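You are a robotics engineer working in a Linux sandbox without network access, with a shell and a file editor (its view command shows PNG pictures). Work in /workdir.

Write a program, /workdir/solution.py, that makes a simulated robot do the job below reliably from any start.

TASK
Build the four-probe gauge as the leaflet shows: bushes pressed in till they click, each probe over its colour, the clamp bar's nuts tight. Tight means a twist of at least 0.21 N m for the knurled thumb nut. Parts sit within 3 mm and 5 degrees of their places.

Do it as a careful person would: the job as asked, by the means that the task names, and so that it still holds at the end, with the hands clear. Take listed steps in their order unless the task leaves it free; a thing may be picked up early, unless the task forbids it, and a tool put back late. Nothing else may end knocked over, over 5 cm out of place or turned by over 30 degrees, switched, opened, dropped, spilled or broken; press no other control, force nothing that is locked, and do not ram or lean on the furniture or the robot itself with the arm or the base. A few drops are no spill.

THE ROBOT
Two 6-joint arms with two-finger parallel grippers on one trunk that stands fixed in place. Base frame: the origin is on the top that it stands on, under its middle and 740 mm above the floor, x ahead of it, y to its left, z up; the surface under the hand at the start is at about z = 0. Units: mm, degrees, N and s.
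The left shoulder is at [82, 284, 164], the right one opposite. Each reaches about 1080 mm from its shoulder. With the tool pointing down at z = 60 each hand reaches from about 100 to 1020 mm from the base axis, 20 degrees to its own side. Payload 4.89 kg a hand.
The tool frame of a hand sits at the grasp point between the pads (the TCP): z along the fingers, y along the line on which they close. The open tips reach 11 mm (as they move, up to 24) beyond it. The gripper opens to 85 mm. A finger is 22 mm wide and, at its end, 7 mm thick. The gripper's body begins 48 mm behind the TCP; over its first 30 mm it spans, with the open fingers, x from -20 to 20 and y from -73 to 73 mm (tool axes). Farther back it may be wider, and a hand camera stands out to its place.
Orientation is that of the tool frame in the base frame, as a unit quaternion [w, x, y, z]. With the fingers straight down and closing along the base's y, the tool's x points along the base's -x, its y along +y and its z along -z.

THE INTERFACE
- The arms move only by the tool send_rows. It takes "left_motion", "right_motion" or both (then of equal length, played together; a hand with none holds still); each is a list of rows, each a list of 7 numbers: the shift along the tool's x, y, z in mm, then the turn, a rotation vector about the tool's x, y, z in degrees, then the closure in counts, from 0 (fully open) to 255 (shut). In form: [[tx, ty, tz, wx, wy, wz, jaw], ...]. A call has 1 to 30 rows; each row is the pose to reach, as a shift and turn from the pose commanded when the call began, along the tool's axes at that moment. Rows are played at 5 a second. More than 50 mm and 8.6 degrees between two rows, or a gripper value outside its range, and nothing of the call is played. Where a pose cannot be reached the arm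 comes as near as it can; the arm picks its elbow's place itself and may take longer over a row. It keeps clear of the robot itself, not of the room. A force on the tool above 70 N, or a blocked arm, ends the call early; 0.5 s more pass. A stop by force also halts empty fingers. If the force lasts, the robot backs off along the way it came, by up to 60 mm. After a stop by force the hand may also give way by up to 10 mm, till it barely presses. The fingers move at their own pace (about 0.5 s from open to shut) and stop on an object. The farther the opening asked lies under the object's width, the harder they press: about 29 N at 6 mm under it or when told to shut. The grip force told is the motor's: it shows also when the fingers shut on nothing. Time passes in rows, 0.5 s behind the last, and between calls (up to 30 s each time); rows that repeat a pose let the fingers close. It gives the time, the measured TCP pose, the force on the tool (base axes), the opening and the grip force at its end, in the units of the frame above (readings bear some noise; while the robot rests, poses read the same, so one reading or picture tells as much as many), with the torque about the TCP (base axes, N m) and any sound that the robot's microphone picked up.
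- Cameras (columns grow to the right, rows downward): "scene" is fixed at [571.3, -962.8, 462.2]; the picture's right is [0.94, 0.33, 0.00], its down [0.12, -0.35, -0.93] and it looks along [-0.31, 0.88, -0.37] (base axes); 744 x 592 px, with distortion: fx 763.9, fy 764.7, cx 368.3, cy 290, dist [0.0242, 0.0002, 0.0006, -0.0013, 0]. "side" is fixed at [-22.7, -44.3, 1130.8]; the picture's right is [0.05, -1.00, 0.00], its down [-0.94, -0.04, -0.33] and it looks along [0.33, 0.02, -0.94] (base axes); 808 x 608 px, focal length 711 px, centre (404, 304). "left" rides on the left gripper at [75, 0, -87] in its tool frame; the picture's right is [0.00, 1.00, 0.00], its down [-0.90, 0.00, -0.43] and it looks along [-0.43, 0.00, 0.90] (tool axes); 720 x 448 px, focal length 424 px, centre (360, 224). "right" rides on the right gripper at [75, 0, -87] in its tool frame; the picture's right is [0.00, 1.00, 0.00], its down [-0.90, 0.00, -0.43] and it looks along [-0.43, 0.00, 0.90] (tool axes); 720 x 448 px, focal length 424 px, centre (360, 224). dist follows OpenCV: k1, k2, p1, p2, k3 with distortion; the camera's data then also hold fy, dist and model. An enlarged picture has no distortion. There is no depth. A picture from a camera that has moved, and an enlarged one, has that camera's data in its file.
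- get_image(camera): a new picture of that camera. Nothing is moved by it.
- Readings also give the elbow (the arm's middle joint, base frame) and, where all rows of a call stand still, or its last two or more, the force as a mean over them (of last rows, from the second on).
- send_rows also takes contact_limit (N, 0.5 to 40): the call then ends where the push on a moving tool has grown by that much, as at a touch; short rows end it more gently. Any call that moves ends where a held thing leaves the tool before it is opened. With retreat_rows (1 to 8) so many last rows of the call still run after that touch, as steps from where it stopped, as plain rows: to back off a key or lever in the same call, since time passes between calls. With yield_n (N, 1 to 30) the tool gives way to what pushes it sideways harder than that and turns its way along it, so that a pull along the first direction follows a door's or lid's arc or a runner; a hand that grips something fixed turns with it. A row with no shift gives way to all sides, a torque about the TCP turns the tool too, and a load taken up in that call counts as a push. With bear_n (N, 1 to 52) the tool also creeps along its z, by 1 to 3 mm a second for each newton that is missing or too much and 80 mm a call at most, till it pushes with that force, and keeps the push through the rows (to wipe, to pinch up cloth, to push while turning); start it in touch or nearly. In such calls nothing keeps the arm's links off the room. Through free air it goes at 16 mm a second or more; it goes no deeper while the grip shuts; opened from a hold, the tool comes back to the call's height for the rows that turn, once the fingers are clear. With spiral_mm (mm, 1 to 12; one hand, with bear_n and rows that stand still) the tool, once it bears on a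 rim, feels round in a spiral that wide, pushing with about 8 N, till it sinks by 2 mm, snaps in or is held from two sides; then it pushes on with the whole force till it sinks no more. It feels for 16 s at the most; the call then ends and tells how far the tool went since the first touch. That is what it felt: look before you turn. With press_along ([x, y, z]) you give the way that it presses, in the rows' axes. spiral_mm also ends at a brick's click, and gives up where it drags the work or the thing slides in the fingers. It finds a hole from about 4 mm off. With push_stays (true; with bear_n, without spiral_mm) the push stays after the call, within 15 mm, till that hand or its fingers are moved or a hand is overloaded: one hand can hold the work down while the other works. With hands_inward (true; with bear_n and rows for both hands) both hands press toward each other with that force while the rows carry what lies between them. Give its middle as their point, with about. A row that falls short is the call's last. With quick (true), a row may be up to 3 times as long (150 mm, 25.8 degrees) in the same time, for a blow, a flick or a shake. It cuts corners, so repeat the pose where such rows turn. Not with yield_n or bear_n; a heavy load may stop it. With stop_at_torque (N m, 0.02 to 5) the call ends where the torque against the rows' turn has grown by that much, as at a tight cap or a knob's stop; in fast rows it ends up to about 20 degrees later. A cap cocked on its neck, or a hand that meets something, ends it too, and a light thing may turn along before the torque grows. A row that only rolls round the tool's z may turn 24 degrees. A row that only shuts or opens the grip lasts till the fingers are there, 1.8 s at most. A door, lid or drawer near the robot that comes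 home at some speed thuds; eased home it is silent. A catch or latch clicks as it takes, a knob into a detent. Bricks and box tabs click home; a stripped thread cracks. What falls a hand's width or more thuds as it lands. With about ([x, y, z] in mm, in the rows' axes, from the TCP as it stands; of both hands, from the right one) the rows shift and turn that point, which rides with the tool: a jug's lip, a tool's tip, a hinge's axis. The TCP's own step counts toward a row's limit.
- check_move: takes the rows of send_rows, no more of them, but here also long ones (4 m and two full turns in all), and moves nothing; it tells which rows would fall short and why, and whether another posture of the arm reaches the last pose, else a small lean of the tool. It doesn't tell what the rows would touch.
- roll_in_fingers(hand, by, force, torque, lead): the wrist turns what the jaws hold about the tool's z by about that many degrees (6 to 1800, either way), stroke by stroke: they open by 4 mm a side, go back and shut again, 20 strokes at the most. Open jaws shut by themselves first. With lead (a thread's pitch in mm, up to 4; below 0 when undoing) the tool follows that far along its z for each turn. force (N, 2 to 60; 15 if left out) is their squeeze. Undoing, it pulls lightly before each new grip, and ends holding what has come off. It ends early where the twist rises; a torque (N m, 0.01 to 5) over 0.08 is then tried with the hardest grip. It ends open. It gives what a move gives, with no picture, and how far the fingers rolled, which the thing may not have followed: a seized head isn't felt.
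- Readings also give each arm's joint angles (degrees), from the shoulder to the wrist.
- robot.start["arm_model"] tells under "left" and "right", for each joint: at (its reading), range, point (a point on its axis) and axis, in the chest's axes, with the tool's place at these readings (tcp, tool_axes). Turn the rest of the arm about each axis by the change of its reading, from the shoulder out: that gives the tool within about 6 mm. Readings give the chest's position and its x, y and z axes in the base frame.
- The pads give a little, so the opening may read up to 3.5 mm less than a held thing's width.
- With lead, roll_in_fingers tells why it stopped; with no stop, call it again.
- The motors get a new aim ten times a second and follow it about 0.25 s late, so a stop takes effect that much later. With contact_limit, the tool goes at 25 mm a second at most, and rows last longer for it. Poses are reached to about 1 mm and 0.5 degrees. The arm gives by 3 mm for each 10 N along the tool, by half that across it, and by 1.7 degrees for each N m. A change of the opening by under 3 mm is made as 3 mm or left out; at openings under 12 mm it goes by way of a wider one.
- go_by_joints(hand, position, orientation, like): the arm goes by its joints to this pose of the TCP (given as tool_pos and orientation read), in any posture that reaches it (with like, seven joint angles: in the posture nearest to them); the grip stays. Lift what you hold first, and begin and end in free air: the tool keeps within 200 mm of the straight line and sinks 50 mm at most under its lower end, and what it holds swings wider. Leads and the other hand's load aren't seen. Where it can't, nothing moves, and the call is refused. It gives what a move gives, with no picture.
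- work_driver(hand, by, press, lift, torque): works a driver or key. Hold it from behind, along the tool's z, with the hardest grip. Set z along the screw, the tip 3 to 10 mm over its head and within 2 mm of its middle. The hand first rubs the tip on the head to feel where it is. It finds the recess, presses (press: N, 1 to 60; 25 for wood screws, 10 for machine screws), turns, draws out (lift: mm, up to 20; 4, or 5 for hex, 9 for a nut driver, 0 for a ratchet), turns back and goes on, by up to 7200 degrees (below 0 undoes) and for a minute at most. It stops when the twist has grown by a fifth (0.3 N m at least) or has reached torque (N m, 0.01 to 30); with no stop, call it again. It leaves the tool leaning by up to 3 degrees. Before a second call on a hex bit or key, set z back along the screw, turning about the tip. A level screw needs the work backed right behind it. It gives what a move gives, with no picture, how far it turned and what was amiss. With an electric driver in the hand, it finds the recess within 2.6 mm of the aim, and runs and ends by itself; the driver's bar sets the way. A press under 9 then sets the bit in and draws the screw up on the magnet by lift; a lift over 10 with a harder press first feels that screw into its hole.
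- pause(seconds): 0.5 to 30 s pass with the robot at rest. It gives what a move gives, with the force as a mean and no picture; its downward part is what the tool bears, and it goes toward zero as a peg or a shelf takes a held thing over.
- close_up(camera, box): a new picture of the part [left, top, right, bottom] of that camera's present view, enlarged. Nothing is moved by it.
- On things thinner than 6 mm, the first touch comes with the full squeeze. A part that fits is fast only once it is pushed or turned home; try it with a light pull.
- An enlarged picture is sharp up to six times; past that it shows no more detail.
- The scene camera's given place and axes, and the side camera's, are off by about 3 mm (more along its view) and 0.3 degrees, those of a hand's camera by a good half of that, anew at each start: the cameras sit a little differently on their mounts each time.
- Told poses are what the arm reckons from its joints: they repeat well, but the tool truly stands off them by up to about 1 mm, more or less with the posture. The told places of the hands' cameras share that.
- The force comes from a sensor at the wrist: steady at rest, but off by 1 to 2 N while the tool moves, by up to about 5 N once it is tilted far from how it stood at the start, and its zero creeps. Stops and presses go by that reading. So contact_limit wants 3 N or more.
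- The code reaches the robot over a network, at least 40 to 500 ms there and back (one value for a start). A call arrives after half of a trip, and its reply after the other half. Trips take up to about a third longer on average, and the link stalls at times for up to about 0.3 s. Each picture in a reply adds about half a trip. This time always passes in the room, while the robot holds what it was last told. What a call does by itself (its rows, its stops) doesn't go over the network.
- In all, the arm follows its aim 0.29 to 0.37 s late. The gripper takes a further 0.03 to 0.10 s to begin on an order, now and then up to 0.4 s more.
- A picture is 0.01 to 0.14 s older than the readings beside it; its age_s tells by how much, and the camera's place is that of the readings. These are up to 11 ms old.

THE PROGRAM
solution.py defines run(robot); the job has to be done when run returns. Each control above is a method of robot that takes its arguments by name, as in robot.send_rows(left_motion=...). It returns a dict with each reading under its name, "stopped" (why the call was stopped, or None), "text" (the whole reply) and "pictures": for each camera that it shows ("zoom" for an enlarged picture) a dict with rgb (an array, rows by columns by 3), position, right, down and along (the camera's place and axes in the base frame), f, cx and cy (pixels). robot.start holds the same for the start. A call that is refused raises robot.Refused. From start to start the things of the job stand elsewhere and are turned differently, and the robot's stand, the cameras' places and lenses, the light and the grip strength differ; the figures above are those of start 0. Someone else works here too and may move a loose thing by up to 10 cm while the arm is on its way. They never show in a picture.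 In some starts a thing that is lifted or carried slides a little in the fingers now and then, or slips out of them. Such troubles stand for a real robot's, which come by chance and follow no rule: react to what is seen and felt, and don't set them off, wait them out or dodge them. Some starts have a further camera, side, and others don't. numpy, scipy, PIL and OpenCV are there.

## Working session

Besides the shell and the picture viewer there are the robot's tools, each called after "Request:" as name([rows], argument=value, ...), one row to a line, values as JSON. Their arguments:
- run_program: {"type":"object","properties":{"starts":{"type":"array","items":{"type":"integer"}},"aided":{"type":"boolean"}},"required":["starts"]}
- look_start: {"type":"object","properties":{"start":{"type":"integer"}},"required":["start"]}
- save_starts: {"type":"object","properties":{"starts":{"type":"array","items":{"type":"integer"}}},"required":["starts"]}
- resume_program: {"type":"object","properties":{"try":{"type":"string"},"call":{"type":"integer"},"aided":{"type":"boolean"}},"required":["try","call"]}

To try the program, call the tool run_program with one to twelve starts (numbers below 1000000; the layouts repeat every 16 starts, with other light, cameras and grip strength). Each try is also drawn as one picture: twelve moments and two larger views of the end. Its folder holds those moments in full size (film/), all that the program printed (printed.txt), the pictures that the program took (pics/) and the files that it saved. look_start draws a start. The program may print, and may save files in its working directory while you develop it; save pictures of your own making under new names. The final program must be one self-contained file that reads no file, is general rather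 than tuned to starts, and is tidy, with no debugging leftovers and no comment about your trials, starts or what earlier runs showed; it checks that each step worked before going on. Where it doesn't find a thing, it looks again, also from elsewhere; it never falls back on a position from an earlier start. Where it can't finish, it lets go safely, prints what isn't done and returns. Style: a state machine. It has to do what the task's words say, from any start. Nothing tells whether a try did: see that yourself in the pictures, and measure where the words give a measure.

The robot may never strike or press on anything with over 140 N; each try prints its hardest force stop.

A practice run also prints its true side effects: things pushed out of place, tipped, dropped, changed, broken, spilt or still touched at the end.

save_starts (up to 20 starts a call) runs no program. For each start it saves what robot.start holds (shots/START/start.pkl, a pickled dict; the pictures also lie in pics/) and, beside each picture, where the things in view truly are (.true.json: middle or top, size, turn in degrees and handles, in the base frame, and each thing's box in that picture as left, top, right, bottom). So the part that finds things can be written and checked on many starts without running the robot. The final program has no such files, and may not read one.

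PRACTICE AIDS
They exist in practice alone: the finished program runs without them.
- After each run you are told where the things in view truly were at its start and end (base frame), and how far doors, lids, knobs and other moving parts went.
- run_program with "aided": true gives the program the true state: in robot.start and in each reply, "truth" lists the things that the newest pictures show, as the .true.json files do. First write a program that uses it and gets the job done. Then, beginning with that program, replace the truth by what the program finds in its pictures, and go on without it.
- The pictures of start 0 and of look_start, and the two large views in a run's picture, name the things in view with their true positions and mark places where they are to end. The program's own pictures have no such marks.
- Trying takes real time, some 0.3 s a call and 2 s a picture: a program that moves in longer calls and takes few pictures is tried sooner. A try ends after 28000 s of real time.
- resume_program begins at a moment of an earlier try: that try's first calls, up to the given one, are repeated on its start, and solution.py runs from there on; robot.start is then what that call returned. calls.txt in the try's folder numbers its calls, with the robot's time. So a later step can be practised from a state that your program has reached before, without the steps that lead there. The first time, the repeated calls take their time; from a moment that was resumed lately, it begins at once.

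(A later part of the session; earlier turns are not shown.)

```bash
cd /workdir && cat src/e_motion.py src/f_plan.py
```

```text
# --------------------------------------------------------------------------------------------
# Moving
# --------------------------------------------------------------------------------------------

LEVEL = 158.0  # Hands travel with their lowest point above this height, clear of all the work.
HAND_GAP, LINK_GAP, ARM_GAP, CARRY_GAP = 4.0, 24.0, 38.0, 22.0


def raised(poses, opening, load=None):
    """Poses moved straight up, as far as needed, to the travelling level."""
    points, radii = hand_cover(opening, load)
    return lifted(poses, np.maximum(LEVEL - (carry(poses, points)[..., 2] - radii).min(-1), 0))


class Body:
    """Both arms: their moves, grips and pictures. One arm works while the other is parked."""

    def __init__(self, robot):
        self.robot, self.sounds = robot, []
        self.arms = [Arm(name, robot.start) for name in ("left", "right")]
        self.chance = np.random.default_rng(0)

    def other(self, arm):
        return self.arms[arm is self.arms[0]]

    def nearest_first(self, point):
        return sorted(self.arms, key=lambda arm: np.linalg.norm(arm.shoulder - point))

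    @staticmethod
    def parking(arm):
        return shift(320, 610 * arm.side, 270) @ FINGERS_DOWN

    def leeway(self, arm, poses, opening, solids, neighbour=None):
        """By how much hand and links keep more than a safe distance; below 0 they do not.

        neighbour are the other arm's joint angles, if it is not parked.
        """
        other, angles = self.other(arm), arm.solve(poses)
        beside = other.solids(other.solve(self.parking(other)) if neighbour is None else neighbour, ARM_GAP - LINK_GAP)
        room = solids + [TABLE] + WALL_AND_SHELF + TRUNK
        valid, result = ~np.isnan(angles[..., 0]), np.full(poses.shape[:-2], -np.inf)
        if valid.any():
            middles, radii = hand_spheres(opening, True)
            middles = carry(poses[valid], middles)
            result[valid] = np.minimum.reduce([clearance(room, middles[:, :-2], radii[:-2], 20) - HAND_GAP,
                                               clearance(TRUNK, middles[:, -2:], radii[-2:]),
                                               clearance(beside, middles, radii) - LINK_GAP,
                                               arm.room(angles[valid], room + beside) - LINK_GAP])
        return result

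    def access(self, arm, poses, opening, solids, load=None):
        """The least leeway on the way straight down to each pose from the travelling level."""
        tops = raised(poses, opening, load)
        ways = np.stack([poses + share * (tops - poses) for share in (0, 0.2, 0.5, 1)])
        return self.leeway(arm, ways, opening, solids).min(0)

    def call(self, control, **arguments):
        try:
            reply = getattr(self.robot, control)(**arguments)
        except self.robot.Refused as refusal:
            raise Trouble(f"{control} was refused: {refusal}") from None
        for arm in self.arms:
            if arm.name + "_tool_pos" in reply:
                arm.read(reply)
        self.sounds.append(str(reply.get("heard") or ""))
        return reply

    def heard(self, *words):
        """Whether one of these sounds came since this was last asked."""
        sounds, self.sounds = " ".join(self.sounds), []
        return any(word in sounds for word in words)

    def play(self, arm, poses, **options):
        """Sends one call's rows; gives why it was stopped, if it was."""
        counts = float(np.clip(255 * (1 - arm.jaw / FULL_OPENING), 0, 255))
        rows = [np.concatenate(step_between(arm.commanded, pose)).tolist() + [counts] for pose in poses]
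        stopped = self.call("send_rows", **{arm.name + "_motion": rows}, **options)["stopped"]
        arm.commanded = arm.pose if stopped else poses[-1]
        return stopped

    def set_jaw(self, arm, opening):
        arm.jaw = min(opening, FULL_OPENING)
        self.play(arm, [arm.commanded] * 4)

    def glide(self, arm, poses, mm=40.0, degrees=7.2):
        """Follows a path through free air, easing in and out."""
        poses = np.concatenate([[arm.commanded], poses])
        effort = [max(*np.divide(gap_between(a, b), (mm, degrees)), 1e-6) for a, b in zip(poses, poses[1:])]
        effort = np.r_[0, np.cumsum(effort)]
        calls = int(np.ceil(effort[-1] / 24))
        count = int(np.ceil(effort[-1] / calls)) + 2
        pace = np.minimum(1, np.minimum(np.arange(1, count + 1), np.arange(count, 0, -1)) / 3 + 0.17)
        for call in range(calls):
            marks = (call + np.cumsum(pace) / pace.sum()) * effort[-1] / calls
            places = np.interp(marks, effort, np.arange(len(poses)) * (1 - 1e-9))
            rows = [pose_between(poses[int(place)], poses[int(place) + 1], place % 1) for place in places]
            stopped = self.play(arm, rows + rows[-1:])
            if stopped or np.any(np.greater(gap_between(arm.commanded, arm.pose), (8, 4))):
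                arm.commanded = arm.pose
                raise Trouble(f"the {arm.name} arm's move ended early: {stopped or 'it fell short'}")
            # Rows count from a pose that is never told, so its estimate follows the readings.
            arm.commanded = pose_between(arm.commanded, arm.pose, 0.3)

    def creep(self, arm, goal, step, limit):
        """Goes straight to the goal by short rows; tells whether a touch ended the move."""
        start = arm.commanded
        poses, way = line_between(start, goal, step, 2.0), goal[:3, 3] - start[:3, 3]
        for first in range(0, len(poses), 30):
            if self.play(arm, poses[first:first + 30], contact_limit=limit):
                on_line = pose_between(start, goal, (arm.pose[:3, 3] - start[:3, 3]) @ way / max(way @ way, 1e-6))
                if np.all(np.less(gap_between(on_line, arm.pose), (3, 2))):
                    arm.commanded = on_line
                return True
        return False

    def roll(self, arm, degrees, torque, pitch):
        """Turns what is between the fingers along a thread: how many mm, and whether it came tight."""
        reply = self.call("roll_in_fingers", hand=arm.name, by=float(degrees), torque=torque,
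                          lead=float(np.copysign(pitch, degrees)))
        arm.commanded, arm.jaw = arm.pose, arm.opening
        rolled = np.copysign(reply["fingers rolled"], degrees)
        return rolled / 360 * pitch, "rose to the torque" in (reply["stopped"] or "")

    def rise(self, arm):
        top = raised(arm.commanded, arm.opening, arm.load)
        if top[2, 3] > arm.commanded[2, 3] + 2:
            self.glide(arm, [top], 25)

    def route(self, arm, goal, opening, solids):
        """A path by the joints from above where the arm is to the goal, round whatever is in the way."""
        top = raised(arm.commanded, arm.opening, arm.load)
        start, end = arm.solve(top), arm.solve(goal)
        if np.isnan(start[0]):
            start = arm.angles.copy()
        start[5] += 360 * np.round((arm.angles[5] - start[5]) / 360)
        neighbour = self.other(arm).angles
        points, radii = hand_cover(opening, arm.load)

        def safety(poses):
            cover = carry(poses, points)
            return np.minimum.reduce([self.leeway(arm, poses, opening, solids, neighbour),
                                      (cover[..., 2] - radii).min(-1) - LEVEL + 4,
                                      clearance(solids, cover, radii, 20) - 8])

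        least = np.clip(safety(np.array([top, goal])).min(), -30, 0) - 3
        for spread in np.linspace(0, 1, 250) ** 0.7 if not np.isnan(end[0]) else ():
            bulge = spread * self.chance.normal(size=6) * (35, 25, 30, 45, 30, 40)
            count = int(np.max(np.abs(end - start) + 2 * np.abs(bulge)) / 3) + 3
            shares = np.linspace(0, 1, count)[1:, None]
            poses = arm.skeleton(start + shares * (end - start) + np.sin(np.pi * shares) * bulge)[0]
            if safety(poses).min() > least:
                return poses
        raise Trouble(f"no way is free for the {arm.name} arm")

    def lowered(self, arm, path, goal, solids):
        """A path let down as far as leaves ample room, so that a load that slips does not fall far."""
        points, radii = hand_cover(arm.opening, arm.load)
        path = np.concatenate([raised(arm.commanded, arm.opening, arm.load)[None], path])
        trials = lifted(path, -np.arange(10.0, 151.0, 10.0)[:, None])
        free = clearance(solids + [TABLE.moved(shift(0, 0, 35))], carry(trials, points), radii) > CARRY_GAP
        depths = 10.0 * np.cumprod(free & (self.leeway(arm, trials, arm.opening, solids) > 3), 0).sum(0)
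        depths[[0, -1]] = np.minimum(depths[[0, -1]], path[[0, -1], 2, 3] - (arm.commanded[2, 3], goal[2, 3]))
        apart = np.linalg.norm(path[:, None, :2, 3] - path[:, :2, 3], axis=-1)
        return lifted(path, -(depths + 0.8 * np.maximum(apart - 40, 0)).min(1))

    def park(self, arm, solids):
        if gap_between(arm.pose, self.parking(arm))[0] > 10:
            self.rise(arm)
            self.glide(arm, self.route(arm, self.parking(arm), arm.opening, solids))

    def travel(self, arm, goal, solids, opening=FULL_OPENING):
        """Straight up, over to the goal and straight down to it; empty fingers take the opening."""
        self.park(self.other(arm), solids)
        if arm.load:
            path = self.route(arm, raised(goal, arm.opening, arm.load), arm.opening, solids)
            path = self.lowered(arm, path, goal, solids)
            if path[0, 2, 3] > arm.commanded[2, 3] + 2:
                self.glide(arm, path[:1], 25)
        else:
            self.rise(arm)
            arm.jaw = min(opening, FULL_OPENING)
            path = self.route(arm, raised(goal, arm.jaw), arm.jaw, solids)
        self.glide(arm, path)
        if path[-1, 2, 3] > goal[2, 3] + 0.5:
            self.glide(arm, [goal], 20)

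    def look(self, arm, target=None, height=None, at_load=False):
        """A picture from the hand; with height an enlarged one, of so many mm round the target."""
        camera = arm.pose @ arm.mount
        spot = Z * camera[2, 3] / max(-camera[2, 2], 0.6) if target is None else carry(inverse(camera), target)
        if height is None:
            picture = self.call("get_image", camera=arm.name)["pictures"][arm.name]
        else:
            size = arm.picture_size
            half = size / 2 * np.clip(height * arm.focal / spot[2] / size[1], 0.17, 0.95)
            middle = np.clip(spot[:2] / spot[2] * arm.focal + size / 2, half, size - half)
            box = np.round(np.r_[middle - half, middle + half]).astype(int).tolist()
            picture = self.call("close_up", camera=arm.name, box=box)["pictures"]["zoom"]
        other = self.other(arm)
        own = hand_blinds(arm.opening) + (arm.load.solids if arm.load and not at_load else [])
        blinds = [solid.moved(arm.pose) for solid in own] + arm.solids(arm.angles)[:3]
        return View(picture, arm, blinds + other.solids(other.angles) + TRUNK, spot[2])
# --------------------------------------------------------------------------------------------
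# Planning looks, grasps and placements
# --------------------------------------------------------------------------------------------

RELEASE = 7.0  # How much wider than a part the fingers open to let it go.
HOVER = 45.0
ASKEW = 9.0  # The awkwardness of a pinch that does not meet a part squarely.
# The tilts in which each kind of part may be put down, with their awkwardness.
RESTS = {"bush": ((84, 0), (100, 0.5), (114, 1), (0, 5), (55, 6), (180, 9)),
         "probe": ((84, 0), (100, 0.5), (114, 1), (55, 9)),
         "nut": ((0, 0), (20, 0.5), (90, 4), (180, 9)),
         "bar": ((0, 0), (93, 9))}


class Slot:
    """A place in the frame for one part.

    The part rests at seat. It enters stroke above that, and may be let go up to drop above it.
    It goes in when it is off by no more than slack. The hand that brings it may lean by up to
    lean and reach below the part's origin by up to overhang. From its seat the part is pressed
    or screwed down by travel, of which it has gone sunk.
    """

    def __init__(self, shape, x, z, stroke, drop, slack, lean, overhang, travel=0.0):
        self.shape, self.seat, self.travel, self.sunk = shape, shift(x, 0, z), travel, 0.0
        self.stroke, self.drop, self.slack, self.lean, self.overhang = stroke, drop, slack, lean, overhang
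        self.tried = self.filled = self.jammed = self.done = False
        self.setbacks = 0

    @property
    def name(self):
        return f"{self.shape.name} at {self.seat[0, 3]:+.0f} mm"


def slots_for(colours):
    """The leaflet's steps, in their order."""
    return ([Slot(BUSH, x, BEAM_TOP + 5.7, 14.8, 8, 1.5, 66, 12, 1.2) for x in HOLES]
            + [Slot(PROBES[colour], x, BUSH_TOP + 9, PROBE_LENGTHS[colour] - 18, 10, 2.2, 66, 17)
               for x, colour in zip(HOLES, colours)]
            + [Slot(BAR, 0, POST_TOP, STUD_TOP - POST_TOP, 0, 1.2, 15, np.inf)]
            + [Slot(NUT, x, STUD_TOP + 3, 6.5, 0, 1.2, 35, 14, 7.5) for x in STUDS])


def squeeze_cost(gap, ample):
    return (np.maximum(ample - gap, 0) / 1.5) ** 2


def swing_cost(arm, poses):
    return np.nan_to_num(np.abs(arm.solve(poses) - arm.angles).max(-1), nan=1e6) / 180


def pinches(part):
    """Ways to pinch a part: line of closing, points that the pads must cover, width, awkwardness."""
    shape, axis = part.shape, part.axis
    if shape is BAR:
        for sign in (-1, 1):
            yield sign * part.pose[:3, 0], carry(part.pose, [(0, -5, 21), (0, 5, 21)]), 50.0, 0
            yield sign * part.pose[:3, 1], carry(part.pose, [(-5, 0, 21), (5, 0, 21)]), 22.0, 2
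        return
    level = pointing(part.at, axis, np.cross(Z, axis) if abs(axis[2]) < 0.999 else None)
    for index, (radius, low, high) in enumerate(shape.sections[:1 if shape is NUT else 2]):
        span = np.array([0.3, 0.7]) * min(high - low, 16) + 1.5 * index
        spots = part.at + np.outer(high - span, axis)
        for roll in range(0, 360, 12):
            yield (level @ turn(Z, roll))[:3, 1], spots, 2.0 * radius, 2.5 * index
    if abs(axis[2]) < 0.45:
        ends = part.at + np.outer((shape.tip, shape.top), axis)
        for across in (axis, -axis, unit(axis * (1, 1, 0)), -unit(axis * (1, 1, 0))):
            yield across, ends, np.ptp(part.skin @ across), 2.0
        for sign, roll in itertools.product((-1, 1), range(0, 360, 45) if shape.kind == "probe" else ()):
            rim = carry(level @ turn(Z, roll), [(5.5, 0, -9), (5.5, 0, 9)])
            if rim[:, 2].mean() > part.at[2] - 1:
                yield sign * axis, rim, 18.0, 2.5
    if shape.kind != "probe" and abs(axis[2]) < 0.9:
        for across in map(heading, range(0, 360, 12)):
            reach = (part.skin - part.skin.mean(0)) @ across
            middle = part.skin.mean(0) + (reach.min() + reach.max()) / 2 * across
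            yield across, middle + np.outer((-4, 4), np.cross(Z, across)), np.ptp(reach), ASKEW


def fit_fingers(tool, spots, width, part, fixed, loose, overhang):
    """Where on the pads a part is best taken, and from what opening: cost, pose and opening."""
    offsets = np.array([(x, 0, depth - tip_reach(width)) for x in (-8, -5, -2, 0, 2, 5, 8) for depth in range(2, 13)])
    poses = np.repeat(tool[None], len(offsets), 0)
    poses[:, :3, 3] = carry(tool, offsets)
    on_pad = carry(inverse(tool), spots) - offsets[:, None]
    cover = np.minimum(PAD_HALF_WIDTH - np.abs(on_pad[..., 0]), tip_reach(width) - on_pad[..., 2]).min(1)
    shut = carry(poses, finger_points(width))
    # The pads give in the grip, and the tips come forward as the fingers close.
    floor_gap = clearance(fixed, carry(poses, finger_points(width - 4)), enough=4)
    usable = (cover > (0.8 if width > 30 else -1.2)) & (floor_gap > 0.9) & (clearance(loose, shut, enough=4) > 0)
    spare = overhang + ((shut - part.at) @ part.axis).min(1)
    usable &= (clearance(part.solids, shut, enough=4) > -0.4) & (spare > 0)
    if not usable.any():
        return None
    poses, on_pad, options = poses[usable], on_pad[usable].mean(1), []
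    base = (0.45 * np.maximum(4.5 - cover[usable], 0) + 0.4 * np.maximum(2 - floor_gap[usable], 0)
            + 0.15 * np.maximum(4 - spare[usable], 0) + 0.02 * np.abs(on_pad[:, 0]) + 0.02 * (tip_reach(width) - on_pad[:, 2]))
    for side in (2.5, 4.0, 6.5):
        if width + 2 * side <= FULL_OPENING:
            fingers = carry(poses, finger_points(width + 2 * side))
            # A hand is stopped by touch on its way down, so gaps below count less than those beside it.
            gap = np.minimum.reduce([clearance(fixed + loose, fingers + 4 * Z, enough=6),
                                     clearance(loose, fingers, enough=6) + 2,
                                     clearance(part.solids, fingers + 3 * Z, enough=6), np.full(len(poses), side)])
            costs = np.where((gap > 0.3) & (clearance(fixed + part.solids, fingers, enough=4) > 0.6),
                             base + squeeze_cost(gap, 5), np.inf)
            options.append((costs.min(), poses[costs.argmin()], width + 2 * side))
    best = min(options, key=lambda option: option[0], default=None)
    return best if best and np.isfinite(best[0]) else None


def resting(load, width):
    """The tool's pose that sets a held part down on the table at the origin, and its awkwardness."""
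    best, least = (None, np.inf), np.inf
    points, radii = hand_cover(width + RELEASE, load)
    for tilt, awkward in RESTS[load.shape.kind]:
        tools = np.array([turn(Y, tilt) @ turn(Z, roll) for roll in range(0, 360, 5)]) @ inverse(load.pose)
        tool = tools[tools[:, 2, 2].argmin()]
        low = carry(tool, load.skin)[:, 2].min()
        height = max(0.8 - low, (np.where(radii > 0, HAND_GAP + 1, 0.8) + radii - carry(tool, points)[:, 2]).max())
        steep = angle_between(tool[:3, 2], -Z)
        cost = awkward + (steep / 45) ** 2 + (height + low) / 3
        if height + low < 5 and steep < 62 and cost < least:
            best, least = (lifted(tool, height), awkward), cost
    return best


class Planner:
    """Chooses poses that the arms can take without touching anything they should not."""

    def __init__(self, body, bench):
        self.body, self.bench = body, bench

    def viewpoints(self, arm, points, solids, count, distance=0.0):
        """Poses at the travelling level from which a hand sees the points from different sides."""
        target, opening = points.mean(0), arm.opening if arm.load else FULL_OPENING
        poses = np.array([turn(Z, yaw) @ FINGERS_DOWN @ turn(Y, pitch)
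                          for yaw in np.arange(0, 360, 20) + self.body.chance.uniform(0, 20) for pitch in (-12, 3, 18)])
        cameras = poses @ arm.mount
        heights = raised(poses, opening, arm.load)[:, 2, 3] + cameras[:, 2, 3] + 1
        ways = cameras[:, :3, 2]
        eyes = target - ways * np.maximum((heights - target[2]) / -ways[:, 2], distance)[:, None]
        poses[:, :3, 3] = eyes - cameras[:, :3, 3]
        merit = np.array([1 - hidden(solids, eye, points, -0.6).mean() for eye in eyes]) * 2
        merit[self.body.leeway(arm, poses, opening, solids) < 3] = -np.inf
        merit -= 0.4 * swing_cost(arm, poses)
        chosen, apart = [], np.full(len(poses), 48.0)
        while len(chosen) < count and np.isfinite(merit.max()):
            best = np.argmax(merit + apart / 30)
            chosen.append(best)
            apart, merit[best] = np.minimum(apart, angle_between(ways, ways[best])), -np.inf
        rolls = arm.solve(poses[chosen])[:, 5]
        order = np.argsort(rolls * (1 if chosen and arm.angles[5] < rolls.mean() else -1))
        return poses[chosen][order]

    def grasp(self, part, slots, unrest):
        """The best way to take a part: to put it in a slot if that can be, else to lay it out better.

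        unrest shuffles the choice, so that a grasp that has failed is not just tried again.
        """
        body, shape, solids = self.body, part.shape, self.bench.solids(part)
        near = [solid for solid in solids if solid.distance(part.at) < 130]
        loose = solids_of(other for other in self.bench.loose if other is not part)
        fixed = [TABLE] + [solid for solid in self.bench.fixed_solids() if solid.distance(part.at) < 130]
        ways = []
        for across, spots, width, awkward in pinches(part):
            aside = abs(90 - angle_between(across, Z))
            for pitch in range(-60, 61, 10) if aside < (50 if shape is BAR else 30) else ():
                tool = pointing(spots.mean(0), across[2] * across - Z, across) @ turn(Y, pitch)
                lean = angle_between(tool[:3, 2], -part.axis)
                cost = awkward + (aside / 15) ** 2 + (pitch / 50) ** 2
                if not awkward and lean <= slots[0].lean:
                    blind = lean > 22 and tool[:3, 0] @ part.axis > 0 and shape is not BUSH
                    ways.append((cost + (lean / 40) ** 2 + 3 * blind, tool, spots, width, awkward, True))
                ways.append((cost + 5, tool, spots, width, awkward, False))
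        options = []
        for rank, arm in enumerate(body.nearest_first(part.at) if ways else ()):
            tools = np.array([tool @ shift(0, 0, 5 - tip_reach(width)) for _, tool, _, width, *_ in ways])
            for way, leeway in zip(ways, body.leeway(arm, tools, 30, near)):
                if leeway > -6:
                    options.append((way[0] + 0.7 * rank + unrest * body.chance.random(), arm) + way[1:])
        best = None
        for cost, arm, tool, spots, width, awkward, direct in sorted(options, key=lambda option: option[0]):
            if best and cost > best.cost:
                break
            fingers = fit_fingers(tool, spots, width, part, fixed, loose, slots[0].overhang if direct else np.inf)
            if not fingers or best and cost + fingers[0] > best.cost:
                continue
            extra, pose, opening = fingers
            across = pose[:3, 1]
            hover = shift(*HOVER * unit(Z - across[2] * across)) @ pose
            load = self.as_held(part, pose)
            leeway = min(body.access(arm, np.array([pose, hover]), opening, solids, load))
            cost += extra + max(6 - leeway, 0) / 6
            if leeway < 0 or best and cost > best.cost:
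                continue
            if not direct:
                cost += resting(load, width)[1]
            if not np.isfinite(cost) or best and cost > best.cost:
                continue
            goal = self.placement(arm, load, width, slots, solids, 0.7) if direct else self.lay_out(arm, load, width, solids)
            if goal is not None:
                best = SimpleNamespace(cost=cost, arm=arm, pose=pose, hover=hover, opening=opening, width=width,
                                       narrowest=15.0 if awkward == ASKEW else width, load=load, direct=direct)
        return best

    @staticmethod
    def as_held(part, tool):
        """The part in the tool's frame, squared up by the pads; a turned part gets the tool's y."""
        load = part.moved(inverse(tool))
        if part.shape is not BAR and abs(load.axis[1]) < 0.5:
            load.pose = pointing(load.at, load.axis * (1, 0, 1), Y)
        return load

    def placement(self, arm, load, width, slots, solids, reserve=0.0):
        """The slot and the turn of the hand in which a held part goes in with the most room."""
        best = None
        for slot in slots:
            yaws = (0, 180) if slot.shape is BAR else range(0, 360, 10)
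            seats = np.array([slot.seat @ turn(Z, yaw) for yaw in yaws])
            tools = self.bench.frame.pose @ seats @ inverse(load.pose)
            fingers = carry(tools, np.vstack([finger_points(width), finger_points(width + RELEASE)]))
            drops = np.arange(slot.drop + 5.0)
            gaps = np.array([clearance(solids, fingers + drop * Z, enough=6) - reserve for drop in drops])
            first = np.argmax(gaps >= 1.5, 0)
            usable = (gaps.max(0) >= 1.5) & (first <= slot.drop)
            if not usable.any():
                continue
            seats, first, gaps = seats[usable], first[usable], gaps[:, usable]
            tools = lifted(tools[usable], drops[first])
            leeway = self.body.access(arm, tools, width + RELEASE, solids, load) - 2 * reserve
            costs = (squeeze_cost(gaps[first + 4, np.arange(len(first))], 5) + 0.1 * first
                     + np.maximum(8 - leeway, 0) / 4 + swing_cost(arm, tools))
            k = np.argmin(np.where(leeway >= 0, costs, np.inf))
            if leeway[k] >= 0 and not (best and best.cost <= costs[k]):
                best = SimpleNamespace(cost=costs[k], slot=slot, seat=seats[k], drop=drops[first[k]])
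        return best

    def lay_out(self, arm, load, width, solids):
        """A pose in which to put a held part down on the free table, where it is easy to take."""
        body, tool = self.body, resting(load, width)[0]
        if tool is None:
            return None
        spots = np.array([(x, y, 10.0) for x in range(150, 526, 25) for y in range(-230, 396, 25)])
        robot = TRUNK + [post(*each.shoulder[:2], 120, 0, 200) for each in body.arms]
        room = clearance(solids + robot, spots[:, None], enough=110)
        # Toward the table's left edge a part that rolls away would be lost.
        costs = (np.linalg.norm(spots - arm.pose[:3, 3], axis=1) / 500 + np.maximum(spots[:, 1] - 240, 0) / 30
                 + np.maximum(70 - room, 0) / 10 + (110 - room) / 50)
        places = np.array([standing(x, y, yaw) for x, y, _ in spots[np.argsort(costs)[:40]] for yaw in range(0, 360, 30)])
        # The part is laid so that a hand can next come at it aslant from its head's end.
        again = places @ shift(0, 0, 12) @ turn(Y, 0 if load.shape in (NUT, BAR) else 45) @ FINGERS_DOWN @ shift(0, 0, -15)
        leeway = np.minimum.reduce([body.access(arm, places @ tool, width + RELEASE, solids, load),
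                                    body.access(arm, again, 40, solids),
                                    clearance(solids + robot, carry(places @ tool, load.skin)) - 8])
        costs = (np.repeat(np.sort(costs)[:40], 12) + np.maximum(10 - leeway, 0) / 5 + 0.5 * swing_cost(arm, places @ tool)
                 + 0.7 * (body.access(body.other(arm), again, 40, solids) < 3))
        best = np.argmin(np.where(leeway >= 0, costs, np.inf))
        return places[best] @ tool if leeway[best] >= 0 else None

    def upright(self, tips, opening, solids, sweep=0):
        """An arm and its pose with the finger tips straight over a point and room to roll by sweep."""
        yaws = np.arange(0, 360, 10)
        poses = np.array([shift(*tips + tip_reach(opening) * Z) @ turn(Z, yaw) @ FINGERS_DOWN for yaw in yaws])
        gaps = clearance(solids, carry(lifted(poses, 4), finger_points(opening)), enough=8)
        options = []
        for arm in self.body.arms:
            leeway = np.minimum(self.body.access(arm, poses, opening, solids), gaps - 2)
            leeway = np.min([np.roll(leeway, k) for k in range(-sweep // 10, sweep // 10 + 1)], 0)
            away = gap_between(arm.pose, self.body.parking(arm))[0] < 10
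            costs = np.where(leeway >= 0, np.maximum(6 - leeway, 0) / 3 + swing_cost(arm, poses) + 3 * away, np.inf)
            options.append((costs.min(), arm, poses[costs.argmin()]))
        cost, arm, pose = min(options, key=lambda option: option[0])
        if not np.isfinite(cost):
            raise Trouble("no hand can come straight over the place")
        return arm, pose
```

```bash
cd /workdir && cat src/g_job.py | head -300
```

```text
# --------------------------------------------------------------------------------------------
# The job
# --------------------------------------------------------------------------------------------

PRESS_FORCES, NUT_TORQUE = (34.0, 40.0), 0.30
MOST_SETBACKS, MOST_SETBACKS_PER_SLOT = 30, 9
# Where a part is tried when it lands on the rim: slacks along and across the camera's line of sight.
SEARCH_PATTERN = np.array([(0, 0), (1, 0), (-1, 0), (0, 1), (0, -1), (2, 0), (-2, 0), (3, 0), (-3, 0)])


class Bench:
    """What is known to be where."""

    def __init__(self):
        self.fixtures, self.loose, self.slots = {}, [], []

    @property
    def frame(self):
        return self.fixtures[FRAME]

    def seated(self, slot):
        return Thing(slot.shape, lifted(self.frame.pose @ slot.seat, -slot.sunk))

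    def fitted(self, but=None):
        return [self.seated(slot) for slot in self.slots if slot.filled and slot is not but]

    def fixed_solids(self, but=None):
        solids = solids_of(thing for thing in self.fixtures.values() if thing is not but)
        leaflet = self.fixtures.get(LEAFLET)
        if not leaflet:
            solids.append(block(0, 400, -1500, 1500, -200, 0).moved(shift(390, 0, 0) @ turn(Y, -62)))
        elif leaflet is not but:
            solids.append(block(-232, 232, 0, 312, -120, 9).moved(leaflet.pose @ LEAFLET_FACE))
        return solids + solids_of(self.fitted(but))

    def solids(self, but=None):
        """Everything on the table but one thing, or but the part in one slot."""
        return self.fixed_solids(but) + solids_of(thing for thing in self.loose if thing is not but)

    def refit(self, thing, views, doubt=ON_TABLE, reaches=(4, 2, 1.2), least=0.4):
        """Corrects the pose of a fixture if it still lies about there; tells whether it does."""
        trial = thing.on_table()
        if fit(trial, views, self.solids(thing), doubt, reaches, 0.3) < least:
            return False
        thing.pose = trial.pose
        return True

    def locate(self, shape, views):
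        """Finds a fixture where it was, or else anywhere on the table; tells whether it did."""
        old = self.fixtures.get(shape)
        if old and self.refit(old, views):
            return True
        new = find_fixture(shape, views, solids_of(thing for thing in self.fixtures.values() if thing is not old))
        if new:
            if old and shape is FRAME and new.pose[:3, 0] @ old.pose[:3, 0] < 0:
                new.pose = new.pose @ turn(Z, 180)
            self.fixtures[shape] = new
        return bool(new)


class State(enum.Enum):
    WITHDRAW = enum.auto()
    SURVEY = enum.auto()
    CALIBRATE = enum.auto()
    LIST_PARTS = enum.auto()
    CHOOSE = enum.auto()
    EXAMINE = enum.auto()
    PICK = enum.auto()
    LAY_OUT = enum.auto()
    INSERT = enum.auto()
    CONFIRM = enum.auto()
    PRESS = enum.auto()
    INSPECT = enum.auto()
    TIGHTEN = enum.auto()
    RECOVER = enum.auto()
    FINISH = enum.auto()


class Job:
    """Each state is a method that does its step, checks it and gives the next state."""

    def __init__(self, robot):
        self.body, self.bench = Body(robot), Bench()
        self.planner = Planner(self.body, self.bench)
        self.views, self.calibrated, self.inspected = [], False, False
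        self.slot = self.part = self.grip = None
        self.setbacks = self.vain_surveys = self.lay_outs = 0

    def run(self, state=State.WITHDRAW):
        while state:
            try:
                state = getattr(self, state.name.lower())()
            except (Trouble, ValueError, IndexError, cv2.error) as trouble:
                print(f"{state.name.lower()}: {trouble}")
                self.setbacks += 1
                if self.slot:
                    self.slot.setbacks += 1
                if state is State.FINISH:
                    return
                spent = self.setbacks > MOST_SETBACKS or self.slot and self.slot.setbacks > MOST_SETBACKS_PER_SLOT
                state = State.FINISH if spent else State.RECOVER

    # ----- helpers

    def open_slots(self, shape=None):
        """The empty slots of the step that is due; with a shape, those for that part."""
        due = next(slot for slot in self.bench.slots if not slot.done).shape.kind
        return [slot for slot in self.bench.slots
                if not slot.filled and slot.shape.kind == due and shape in (None, slot.shape)]

    def holder(self):
        return next((arm for arm in self.body.arms if arm.load), None)

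    def holds(self, arm):
        return -4.0 < arm.opening - self.grip.width < 3.0 and arm.squeeze > 6

    def check_grip(self, arm):
        if not self.holds(arm):
            name, arm.load = arm.load.shape.name, None
            raise Trouble(f"the {name} is not in the fingers")

    def look_round(self, points, solids, count, height=None, distance=0.0, arms=None):
        """Pictures of some points from different sides."""
        for arm in arms or self.body.nearest_first(points.mean(0)):
            poses = self.planner.viewpoints(arm, points, solids, count, distance)
            if len(poses) == count:
                views = []
                for pose in poses:
                    self.body.travel(arm, pose, self.bench.solids())
                    views.append(self.body.look(arm, points.mean(0), height))
                return views
        raise Trouble("no hand can get a view of the place")

    def follow_frame(self, views):
        """Corrects the frame's pose, if the pictures show enough of it."""
        bench = self.bench
        shown = sum(len(spots) for view in views for _, spots, _ in contours(view, bench.frame, bench.solids(bench.frame)))
        if shown > 30 and not bench.refit(bench.frame, views, (2, 2, 0.3, 0, 0, 1), least=0.3):
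            raise Trouble("the frame is not where it was")

    def measure_load(self, arm):
        """Finds how the held part sits in the fingers: about as it was taken, unless it has slid."""
        body, solids = self.body, self.bench.solids()
        taken, shape = self.grip.load.moved(arm.pose), arm.load.shape
        if shape is BAR:
            views, doubt = [body.look(arm, at_load=True)], np.array([0.3, 1, 0.7, 2, 0.3, 0.5])
            slides = [shift(0, y, z) for y in (0, -5, 5) for z in (0, -5)]
        else:
            tip = taken.at + shape.tip * taken.axis
            windows = [((taken.at + tip) / 2, shape.top - shape.tip + 40)]
            windows += [(taken.at, 42), (tip, 42)] * (shape.kind == "probe")
            views = [body.look(arm, target, height, True) for target, height in windows]
            doubt = np.array([0.6, 0.3, 0.6, 0.4, 2, 0])
            slides = [shift(x, 0, z) for x, z in ((0, 0), (4, 0), (-4, 0), (0, 4), (0, -4), (0, -8))]
            slides += [turn(Y, tilt) for tilt in (-24, -16, -8, 8, 16, 24)]
        seen = Thing(shape, taken.pose)
        agreement = fit(seen, views, solids, doubt, (2.5, 1.2, 0.8), 0.01)
        if agreement < 0.5 or np.any(np.greater(gap_between(taken.pose, seen.pose), (1.5, 4))):
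            for slide in slides:
                slid = Thing(shape, taken.pose @ slide)
                score = fit(slid, views, solids, 3 * doubt, (3, 1.5, 0.8), 0.01)
                score -= 0.012 * np.linalg.norm(slid.at - taken.at)
                if score > max(agreement, 0.35):
                    agreement, seen = score, slid
                    self.grip.load = slid.moved(inverse(arm.pose))
        arm.load = (seen if agreement > 0.3 else taken).moved(inverse(arm.pose))

    def on_stud(self, arm):
        """Whether the stud holds the nut in the fingers from two sides."""
        start, held = lifted(arm.commanded, 0.7), True
        for sign in (1, -1):
            self.body.glide(arm, [start])
            held = held and self.body.creep(arm, shift(*3.6 * sign * self.bench.frame.pose[:3, 0]) @ start, 0.3, 4)
        self.body.glide(arm, [start])
        return held

    def let_go(self, arm):
        self.body.set_jaw(arm, self.grip.width + RELEASE)
        arm.load = None
        self.body.glide(arm, [lifted(arm.commanded, 20)], 8)
        self.body.rise(arm)

    def put_down(self, arm):
        """Lays the held part on the free table and gives it."""
        body, bench = self.body, self.bench
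        rest = self.planner.lay_out(arm, arm.load, self.grip.width, bench.solids())
        if rest is None:
            raise Trouble(f"there is no free place for the {arm.load.shape.name}")
        body.travel(arm, lifted(rest, 20), bench.solids())
        self.check_grip(arm)
        body.creep(arm, rest, 1.5, 5)
        bench.loose.append(arm.load.moved(arm.pose))
        self.let_go(arm)
        return bench.loose[-1]

    def free_hands(self):
        """Lifts the hands out of the work; only a part that is held as planned comes along."""
        for arm in self.body.arms:
            if arm.load and not self.holds(arm):
                arm.load = None
            top = raised(arm.commanded, arm.opening, arm.load)
            if top[2, 3] > arm.commanded[2, 3] + 2:
                if not arm.load and arm.jaw < arm.opening - 3:
                    self.body.set_jaw(arm, arm.opening + 5)
                if self.body.creep(arm, top, 5, 25) and arm.load:
                    self.let_go(arm)

    def depth_in(self, slot, views):
        """How far below its seat the pictures show a slot's part; None if it is not in the slot."""
        seat, solids, results = self.bench.frame.pose @ slot.seat, self.bench.solids(slot), []
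        for depth in np.arange(slot.travel, -1, -3.75):
            thing = Thing(slot.shape, lifted(seat, -depth))
            agreement = fit(thing, views, solids, (1, 1, 3, 2, 2, 0), (3, 1.5, 1), 0.3)
            *aside, depth = seat[:3, 3] - thing.at
            if (agreement > 0.4 and np.abs(aside).max() < 2.2 and -2.4 < depth < slot.travel + 3.5
                    and angle_between(thing.axis, Z) < 8):
                results.append((agreement, depth))
        return max(results)[1] if results else None

    def look_into(self, slot):
        """Looks at a slot, if need be from more sides, and gives the depth of its part or None."""
        bench, views = self.bench, []
        arms = sorted(self.body.arms, key=lambda arm: -gap_between(arm.pose, self.body.parking(arm))[0])
        for count in (1, 2):
            views += self.look_round(bench.seated(slot).skin[::3], bench.solids(slot), count,
                                     None if slot.shape is BAR else 150, arms=arms)
            self.follow_frame(views)
            depth = self.depth_in(slot, views)
            if depth is not None:
                return depth
        return None

    # ----- states

    def withdraw(self):
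        """The hands start under the shelf, so they first come straight back."""
        for arm in self.body.arms:
            x, y, z = arm.pose[:3, 3]
            self.body.glide(arm, line_between(arm.commanded, shift(min(x, 350), y, min(z, 300)) @ FINGERS_DOWN, 20))
        return State.SURVEY

    def survey(self):
        """Pictures the whole table and finds the large things on it."""
        body, bench = self.body, self.bench
        self.views = []
        for arm in sorted(body.arms, key=lambda arm: gap_between(arm.pose, body.parking(arm))[0], reverse=True):
            lanes = (330, 170, 20) if arm.side > 0 else (-430, -270, -110)
            poses = [shift(365, y, 250) @ FINGERS_DOWN for y in lanes]
            poses += [shift(280, y, 240) @ FINGERS_DOWN @ turn(Y, 17) for y in lanes[::-1]]
            for pose in poses:
                if self.vain_surveys:
                    aside = shift(*body.chance.uniform(-60, 60, 2), 0) @ pose @ turn(Z, body.chance.uniform(-90, 90))
                    pose = aside if body.leeway(arm, aside[None], FULL_OPENING, bench.solids())[0] > 3 else pose
                body.travel(arm, raised(pose, FULL_OPENING), bench.solids())
                self.views.append(body.look(arm))
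            if arm.white is None:
                arm.white = table_white(self.views[-len(poses):])
        self.vain_surveys += 1
        bench.loose = []
        for shape in (FRAME, BUSH_BOARD, BAR_BOARD, LEAFLET):
            bench.locate(shape, self.views)
            if shape not in bench.fixtures and (shape is FRAME or self.vain_surveys < 3):
                raise Trouble(f"the {shape.name} is not in the pictures")
        return State.LIST_PARTS if self.calibrated else State.CALIBRATE

    def calibrate(self):
        """Looks at the frame from all round: that tells how the cameras sit, and the probes' colours."""
        bench = self.bench
        for arm in self.body.arms[::-1]:
            views = []
            for side in (-15, 15):
                under_beam = carry(bench.frame.pose, [(x, side, 30) for x in HOLES])
                views += self.look_round(under_beam, bench.solids(), 2, distance=290, arms=[arm])
            self.views += views
            mount, frame = arm.mount, bench.frame.on_table()
            if fit(frame, views, bench.solids(bench.frame), ON_TABLE, (6, 3, 1.5, 1), 0.3, (2, 2, 2.5, 0.2, 0.2, 0.2)) < 0.45:
                arm.mount = mount
                raise Trouble("the frame does not fit the pictures")
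            bench.frame.pose = frame.pose
        colours = read_patches(bench.frame, self.views, bench.solids())
        if not colours:
            raise Trouble("the colours on the frame cannot be read")
        bench.slots, self.calibrated = slots_for(colours), True
        for thing in bench.fixtures.values():
            bench.refit(thing, self.views)
        return State.LIST_PARTS

    def list_parts(self):
        """Finds the parts that are still to be fitted."""
        bench = self.bench
        wanted = [slot.shape for slot in bench.slots if not slot.filled]
        if BAR in wanted:
            wanted.remove(BAR)
            bench.loose = list(filter(None, [find_bar(self.views, bench.solids())]))
        bench.loose += find_parts(wanted, self.views, bench.solids())
        self.views = []
        for slot, part in itertools.product(bench.slots, list(bench.loose)):
            if (part.shape is slot.shape and not slot.filled and part.axis[2] > 0.98
                    and np.linalg.norm(part.at - bench.seated(slot).at) < 4):
                slot.filled = True
```

```bash
cd /workdir && cat src/g_job.py | tail -n +301
```

```text
                bench.loose.remove(part)
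        return State.CHOOSE

    def choose(self):
        """Decides what comes next, in the leaflet's order."""
        bench = self.bench
        self.slot = next((slot for slot in bench.slots if slot.filled and not slot.done), None)
        if self.slot:
            return State.CONFIRM
        if all(slot.done for slot in bench.slots):
            return State.FINISH
        slots = self.open_slots()
        if slots[0].shape is BAR and not self.inspected:
            return State.INSPECT
        parts = [part for part in bench.loose if any(part.shape is slot.shape for slot in slots)]
        self.slot = slots[0]
        if not parts:
            tried = [slot for slot in slots if slot.tried]
            if not tried:
                raise Trouble(f"no {slots[0].shape.name} is in the pictures")
            self.slot = min(tried, key=lambda slot: slot.setbacks)
            return State.CONFIRM
        self.vain_surveys, unrest = 0, sum(slot.setbacks for slot in slots)
        self.part = max(parts, key=lambda part: clearance(bench.solids(part), part.at[None] + 8 * Z)
                        + 0.3 * part.at[2] + 15 * unrest * self.body.chance.random())
        self.slot = self.open_slots(self.part.shape)[0]
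        return State.EXAMINE

    def examine(self):
        """Measures the chosen part and all that is near it from close by."""
        bench, part = self.bench, self.part
        if part.shape is BAR:
            found = find_bar(self.look_round(part.skin[::9], bench.solids(part), 3), bench.solids(part), part.pose)
            if not found:
                raise Trouble("the clamp bar is not where it was")
            part.pose = found.pose
            return State.PICK
        head = part.solids[0].skin()
        views = self.look_round(head, bench.solids(part), 3, 130)
        for thing in bench.fixtures.values():
            if clearance(thing.solids, head, enough=60) < 50:
                bench.refit(thing, views, (1, 1, 0.1, 0, 0, 0.3), (2, 1.2))
        near = [other for other in bench.loose if other is not part and other.shape is not BAR
                and np.linalg.norm(other.at - part.at) < 65]
        for thing in [part] + near + [part] * bool(near):
            reach = 40 if thing is part else 12
            found = find_parts([thing.shape], views, bench.solids(thing), thing.at[:2] + [[-reach], [reach]], [thing])
            if found:
                thing.pose = found[0].pose
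            elif thing is part:
                raise Trouble(f"the {part.shape.name} is not where it was")
        return State.PICK

    def pick(self):
        body, bench, part = self.body, self.bench, self.part
        self.grip = grip = self.planner.grasp(part, self.open_slots(part.shape), 0.7 * self.slot.setbacks)
        if not grip:
            raise Trouble(f"the fingers find no room at the {part.shape.name}")
        arm = grip.arm
        body.travel(arm, grip.hover, bench.solids(), grip.opening)
        view = body.look(arm, part.at, None if part.shape is BAR else 100)
        seen = Thing(part.shape, part.pose)
        if (fit(seen, [view], bench.solids(part), (0.7, 0.7, 0.7, 1, 1, 0), (4, 2, 1), 0.01) < 0.3
                or np.linalg.norm(seen.at - part.at) > 3):
            raise Trouble(f"the {part.shape.name} is not where it was")
        goal = shift(*(seen.at - part.at) * (1, 1, 0)) @ grip.pose
        back = shift(*unit(grip.hover[:3, 3] - grip.pose[:3, 3]) * 24) @ goal
        body.glide(arm, [back], 10)
        if body.creep(arm, goal, 1.5, 6):
            if gap_between(arm.pose, goal)[0] > 3:
                raise Trouble(f"the fingers met something beside the {part.shape.name}")
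            body.glide(arm, [lifted(arm.commanded, 1.0)])
        body.set_jaw(arm, grip.narrowest - 8)
        grip.width = np.clip(arm.opening, grip.narrowest, grip.width)
        arm.load = self.planner.as_held(seen, arm.pose)
        grip.load = arm.load = arm.load.moved(shift(*(grip.load.at - arm.load.at) * Y))
        self.check_grip(arm)
        bench.loose.remove(part)
        if body.creep(arm, lifted(arm.commanded, 40), 4, 25):
            raise Trouble(f"the {part.shape.name} does not come up freely")
        self.check_grip(arm)
        return State.INSERT if grip.direct else State.LAY_OUT

    def lay_out(self):
        """Puts the held part down where it can be taken in a better way."""
        self.part = self.put_down(self.holder())
        self.lay_outs += 1
        if self.lay_outs > 2:
            raise Trouble(f"the {self.part.shape.name} has been laid out again and again")
        return State.EXAMINE

    def insert(self):
        """Brings the held part over its slot, measures both and lowers it in."""
        body, bench, arm = self.body, self.bench, self.holder()
        slots, plan = self.open_slots(arm.load.shape), None

        def tool_at(height, aside=(0, 0)):
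            pose = lifted(bench.frame.pose @ plan.seat @ inverse(arm.load.pose), height)
            across = unit(pose[:3, 1] * (1, 1, 0))
            return shift(*aside[0] * np.cross(across, Z) + aside[1] * across) @ pose

        for _ in range(3):
            plan = self.planner.placement(arm, arm.load, self.grip.width, slots, bench.solids())
            if not plan:
                self.grip.direct = False
                return State.LAY_OUT
            self.slot, slots = plan.slot, [plan.slot]
            above = raised(tool_at(plan.slot.stroke + 14), arm.opening, arm.load)
            if np.all(np.less(gap_between(arm.commanded, above), (6, 5))) and self.views:
                break
            body.travel(arm, above, bench.solids())
            self.check_grip(arm)
            self.views = [body.look(arm, bench.seated(plan.slot).at)]
            self.follow_frame(self.views)
            self.measure_load(arm)
        views, self.views, stroke = self.views, [], plan.slot.stroke
        entered, plan.slot.tried = min(7.0, stroke / 2, stroke - plan.drop - 2.5), True
        # Where a probe binds it is let go to slide in by itself, since a push would prise its bush loose.
        push = 4 if plan.slot.shape.kind == "probe" else 10
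        body.heard()
        for aside in SEARCH_PATTERN * plan.slot.slack:
            body.glide(arm, [tool_at(stroke + 10)], 15)
            self.check_grip(arm)
            self.follow_frame(views + [body.look(arm, bench.seated(plan.slot).at)])
            self.measure_load(arm)
            body.glide(arm, [tool_at(stroke + 4, aside)], 5, 2)
            touched = body.creep(arm, tool_at(max(stroke - 12, plan.drop - 2), aside), 1.0, 7)
            if not touched and stroke - 12 > plan.drop:
                body.creep(arm, tool_at(plan.drop - 0.5, aside), 1.5, push)
            plan.slot.jammed |= body.heard("pop")
            if (stroke - (arm.pose[2, 3] - tool_at(0)[2, 3]) > entered
                    and (arm.load.shape is not NUT or self.on_stud(arm))):
                break
            body.glide(arm, [lifted(arm.commanded, 6)], 5)
        else:
            self.grip.direct = arm.load.shape is BAR
            raise Trouble(f"the {plan.slot.name} does not go in")
        self.let_go(arm)
        plan.slot.jammed |= body.heard("pop")
        plan.slot.filled, self.lay_outs = True, 0
        return State.CONFIRM

    def confirm(self):
        """Looks whether the part that was let go sits in its slot."""
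        slot = self.slot
        depth = self.look_into(slot)
        slot.filled = depth is not None
        if not slot.filled:
            slot.sunk = 0.0
            raise Trouble(f"the {slot.name} is not in its place")
        slot.sunk = np.clip(depth, 0, slot.sunk)
        if slot.shape is NUT:
            return State.TIGHTEN
        if slot.shape is BUSH or slot.jammed and slot.shape is not BAR:
            return State.PRESS
        slot.done = True
        return State.CHOOSE

    def press(self):
        """Presses a bush home with the shut fingers; if its probe has prised it loose, through that."""
        body, bench, slot = self.body, self.bench, self.slot
        top = carry(bench.frame.pose @ slot.seat, (slot.shape.top - slot.travel) * Z)
        arm, home = self.planner.upright(top, 0, bench.solids(slot))
        body.travel(arm, lifted(home, 7), bench.solids(), 0)
        body.heard()
        for force in PRESS_FORCES:
            body.creep(arm, lifted(home, -18), 1.0, force)
            body.glide(arm, [lifted(home, 7)], 5)
            if body.heard("snap", "click"):
                break
        else:
            body.creep(arm, lifted(home, -4), 0.5, 4)
            if arm.pose[2, 3] > home[2, 3] + 0.7:
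                raise Trouble(f"the {slot.name} did not click")
        slot.sunk, slot.done, slot.jammed = slot.travel, True, False
        body.rise(arm)
        return State.CHOOSE

    def inspect(self):
        """Looks the probes over once more before the bar covers them."""
        bench, self.inspected = self.bench, True
        slots = [slot for slot in bench.slots if slot.shape.kind == "probe"]
        views = self.look_round(np.array([bench.seated(slot).at + 10 * Z for slot in slots]), bench.solids(), 2, 200)
        self.follow_frame(views)
        for slot in slots:
            slot.done = self.depth_in(slot, views) is not None
        return State.CHOOSE

    def tighten(self):
        """Runs a nut down its stud till the twist is reached; one that has jammed is eased first."""
        body, bench, slot, opening = self.body, self.bench, self.slot, 40
        arm, pose = self.planner.upright(bench.seated(slot).at - 3.2 * Z, opening, bench.solids(slot), 60)
        body.travel(arm, lifted(pose, 20), bench.solids(), opening)
        if body.creep(arm, pose, 2.0, 6):
            raise Trouble(f"the fingers met something beside the {slot.name}")
        depth, tight = slot.sunk, False
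        if slot.jammed:
            depth += body.roll(arm, -360, 2 * NUT_TORQUE, THREAD_PITCH)[0]
            body.set_jaw(arm, opening)
        for _ in range(6):
            turns = (slot.travel + 2.5 - depth) / THREAD_PITCH
            if not tight and turns > 0.2:
                advance, tight = body.roll(arm, min(360 * turns, 1800), NUT_TORQUE, THREAD_PITCH)
                depth += advance
                slot.sunk = np.clip(depth, 0, slot.travel)
        body.rise(arm)
        if not tight:
            raise Trouble(f"the {slot.name} did not come tight")
        slot.jammed = depth < slot.travel - 1 and (self.look_into(slot) or 0) < slot.travel - 1
        if slot.jammed:
            raise Trouble(f"the {slot.name} has jammed above the bar")
        slot.sunk, slot.done = slot.travel, True
        return State.CHOOSE

    def recover(self):
        """After a setback the job goes on from a fresh look: at the frame alone if a part is held."""
        self.free_hands()
        bench, arm = self.bench, self.holder()
        if not arm:
            return State.SURVEY
        self.views = []
        views = self.look_round(bench.frame.skin[::29], bench.solids(bench.frame), 2, distance=270, arms=[arm])
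        if not bench.locate(FRAME, views):
            raise Trouble("the frame is not in the pictures")
        return State.INSERT if self.grip.direct else State.LAY_OUT

    def finish(self):
        """Tells what is not done, puts down what is held and takes the hands away."""
        undone = [slot.name for slot in self.bench.slots if not slot.done] if self.bench.slots else ["everything"]
        print("not done: " + ", ".join(undone) if undone else "the gauge is built")
        self.free_hands()
        if self.holder():
            self.put_down(self.holder())
        for arm in sorted(self.body.arms, key=lambda arm: arm.pose[2, 3]):
            self.body.park(arm, self.bench.solids())


def run(robot):
    Job(robot).run()
```

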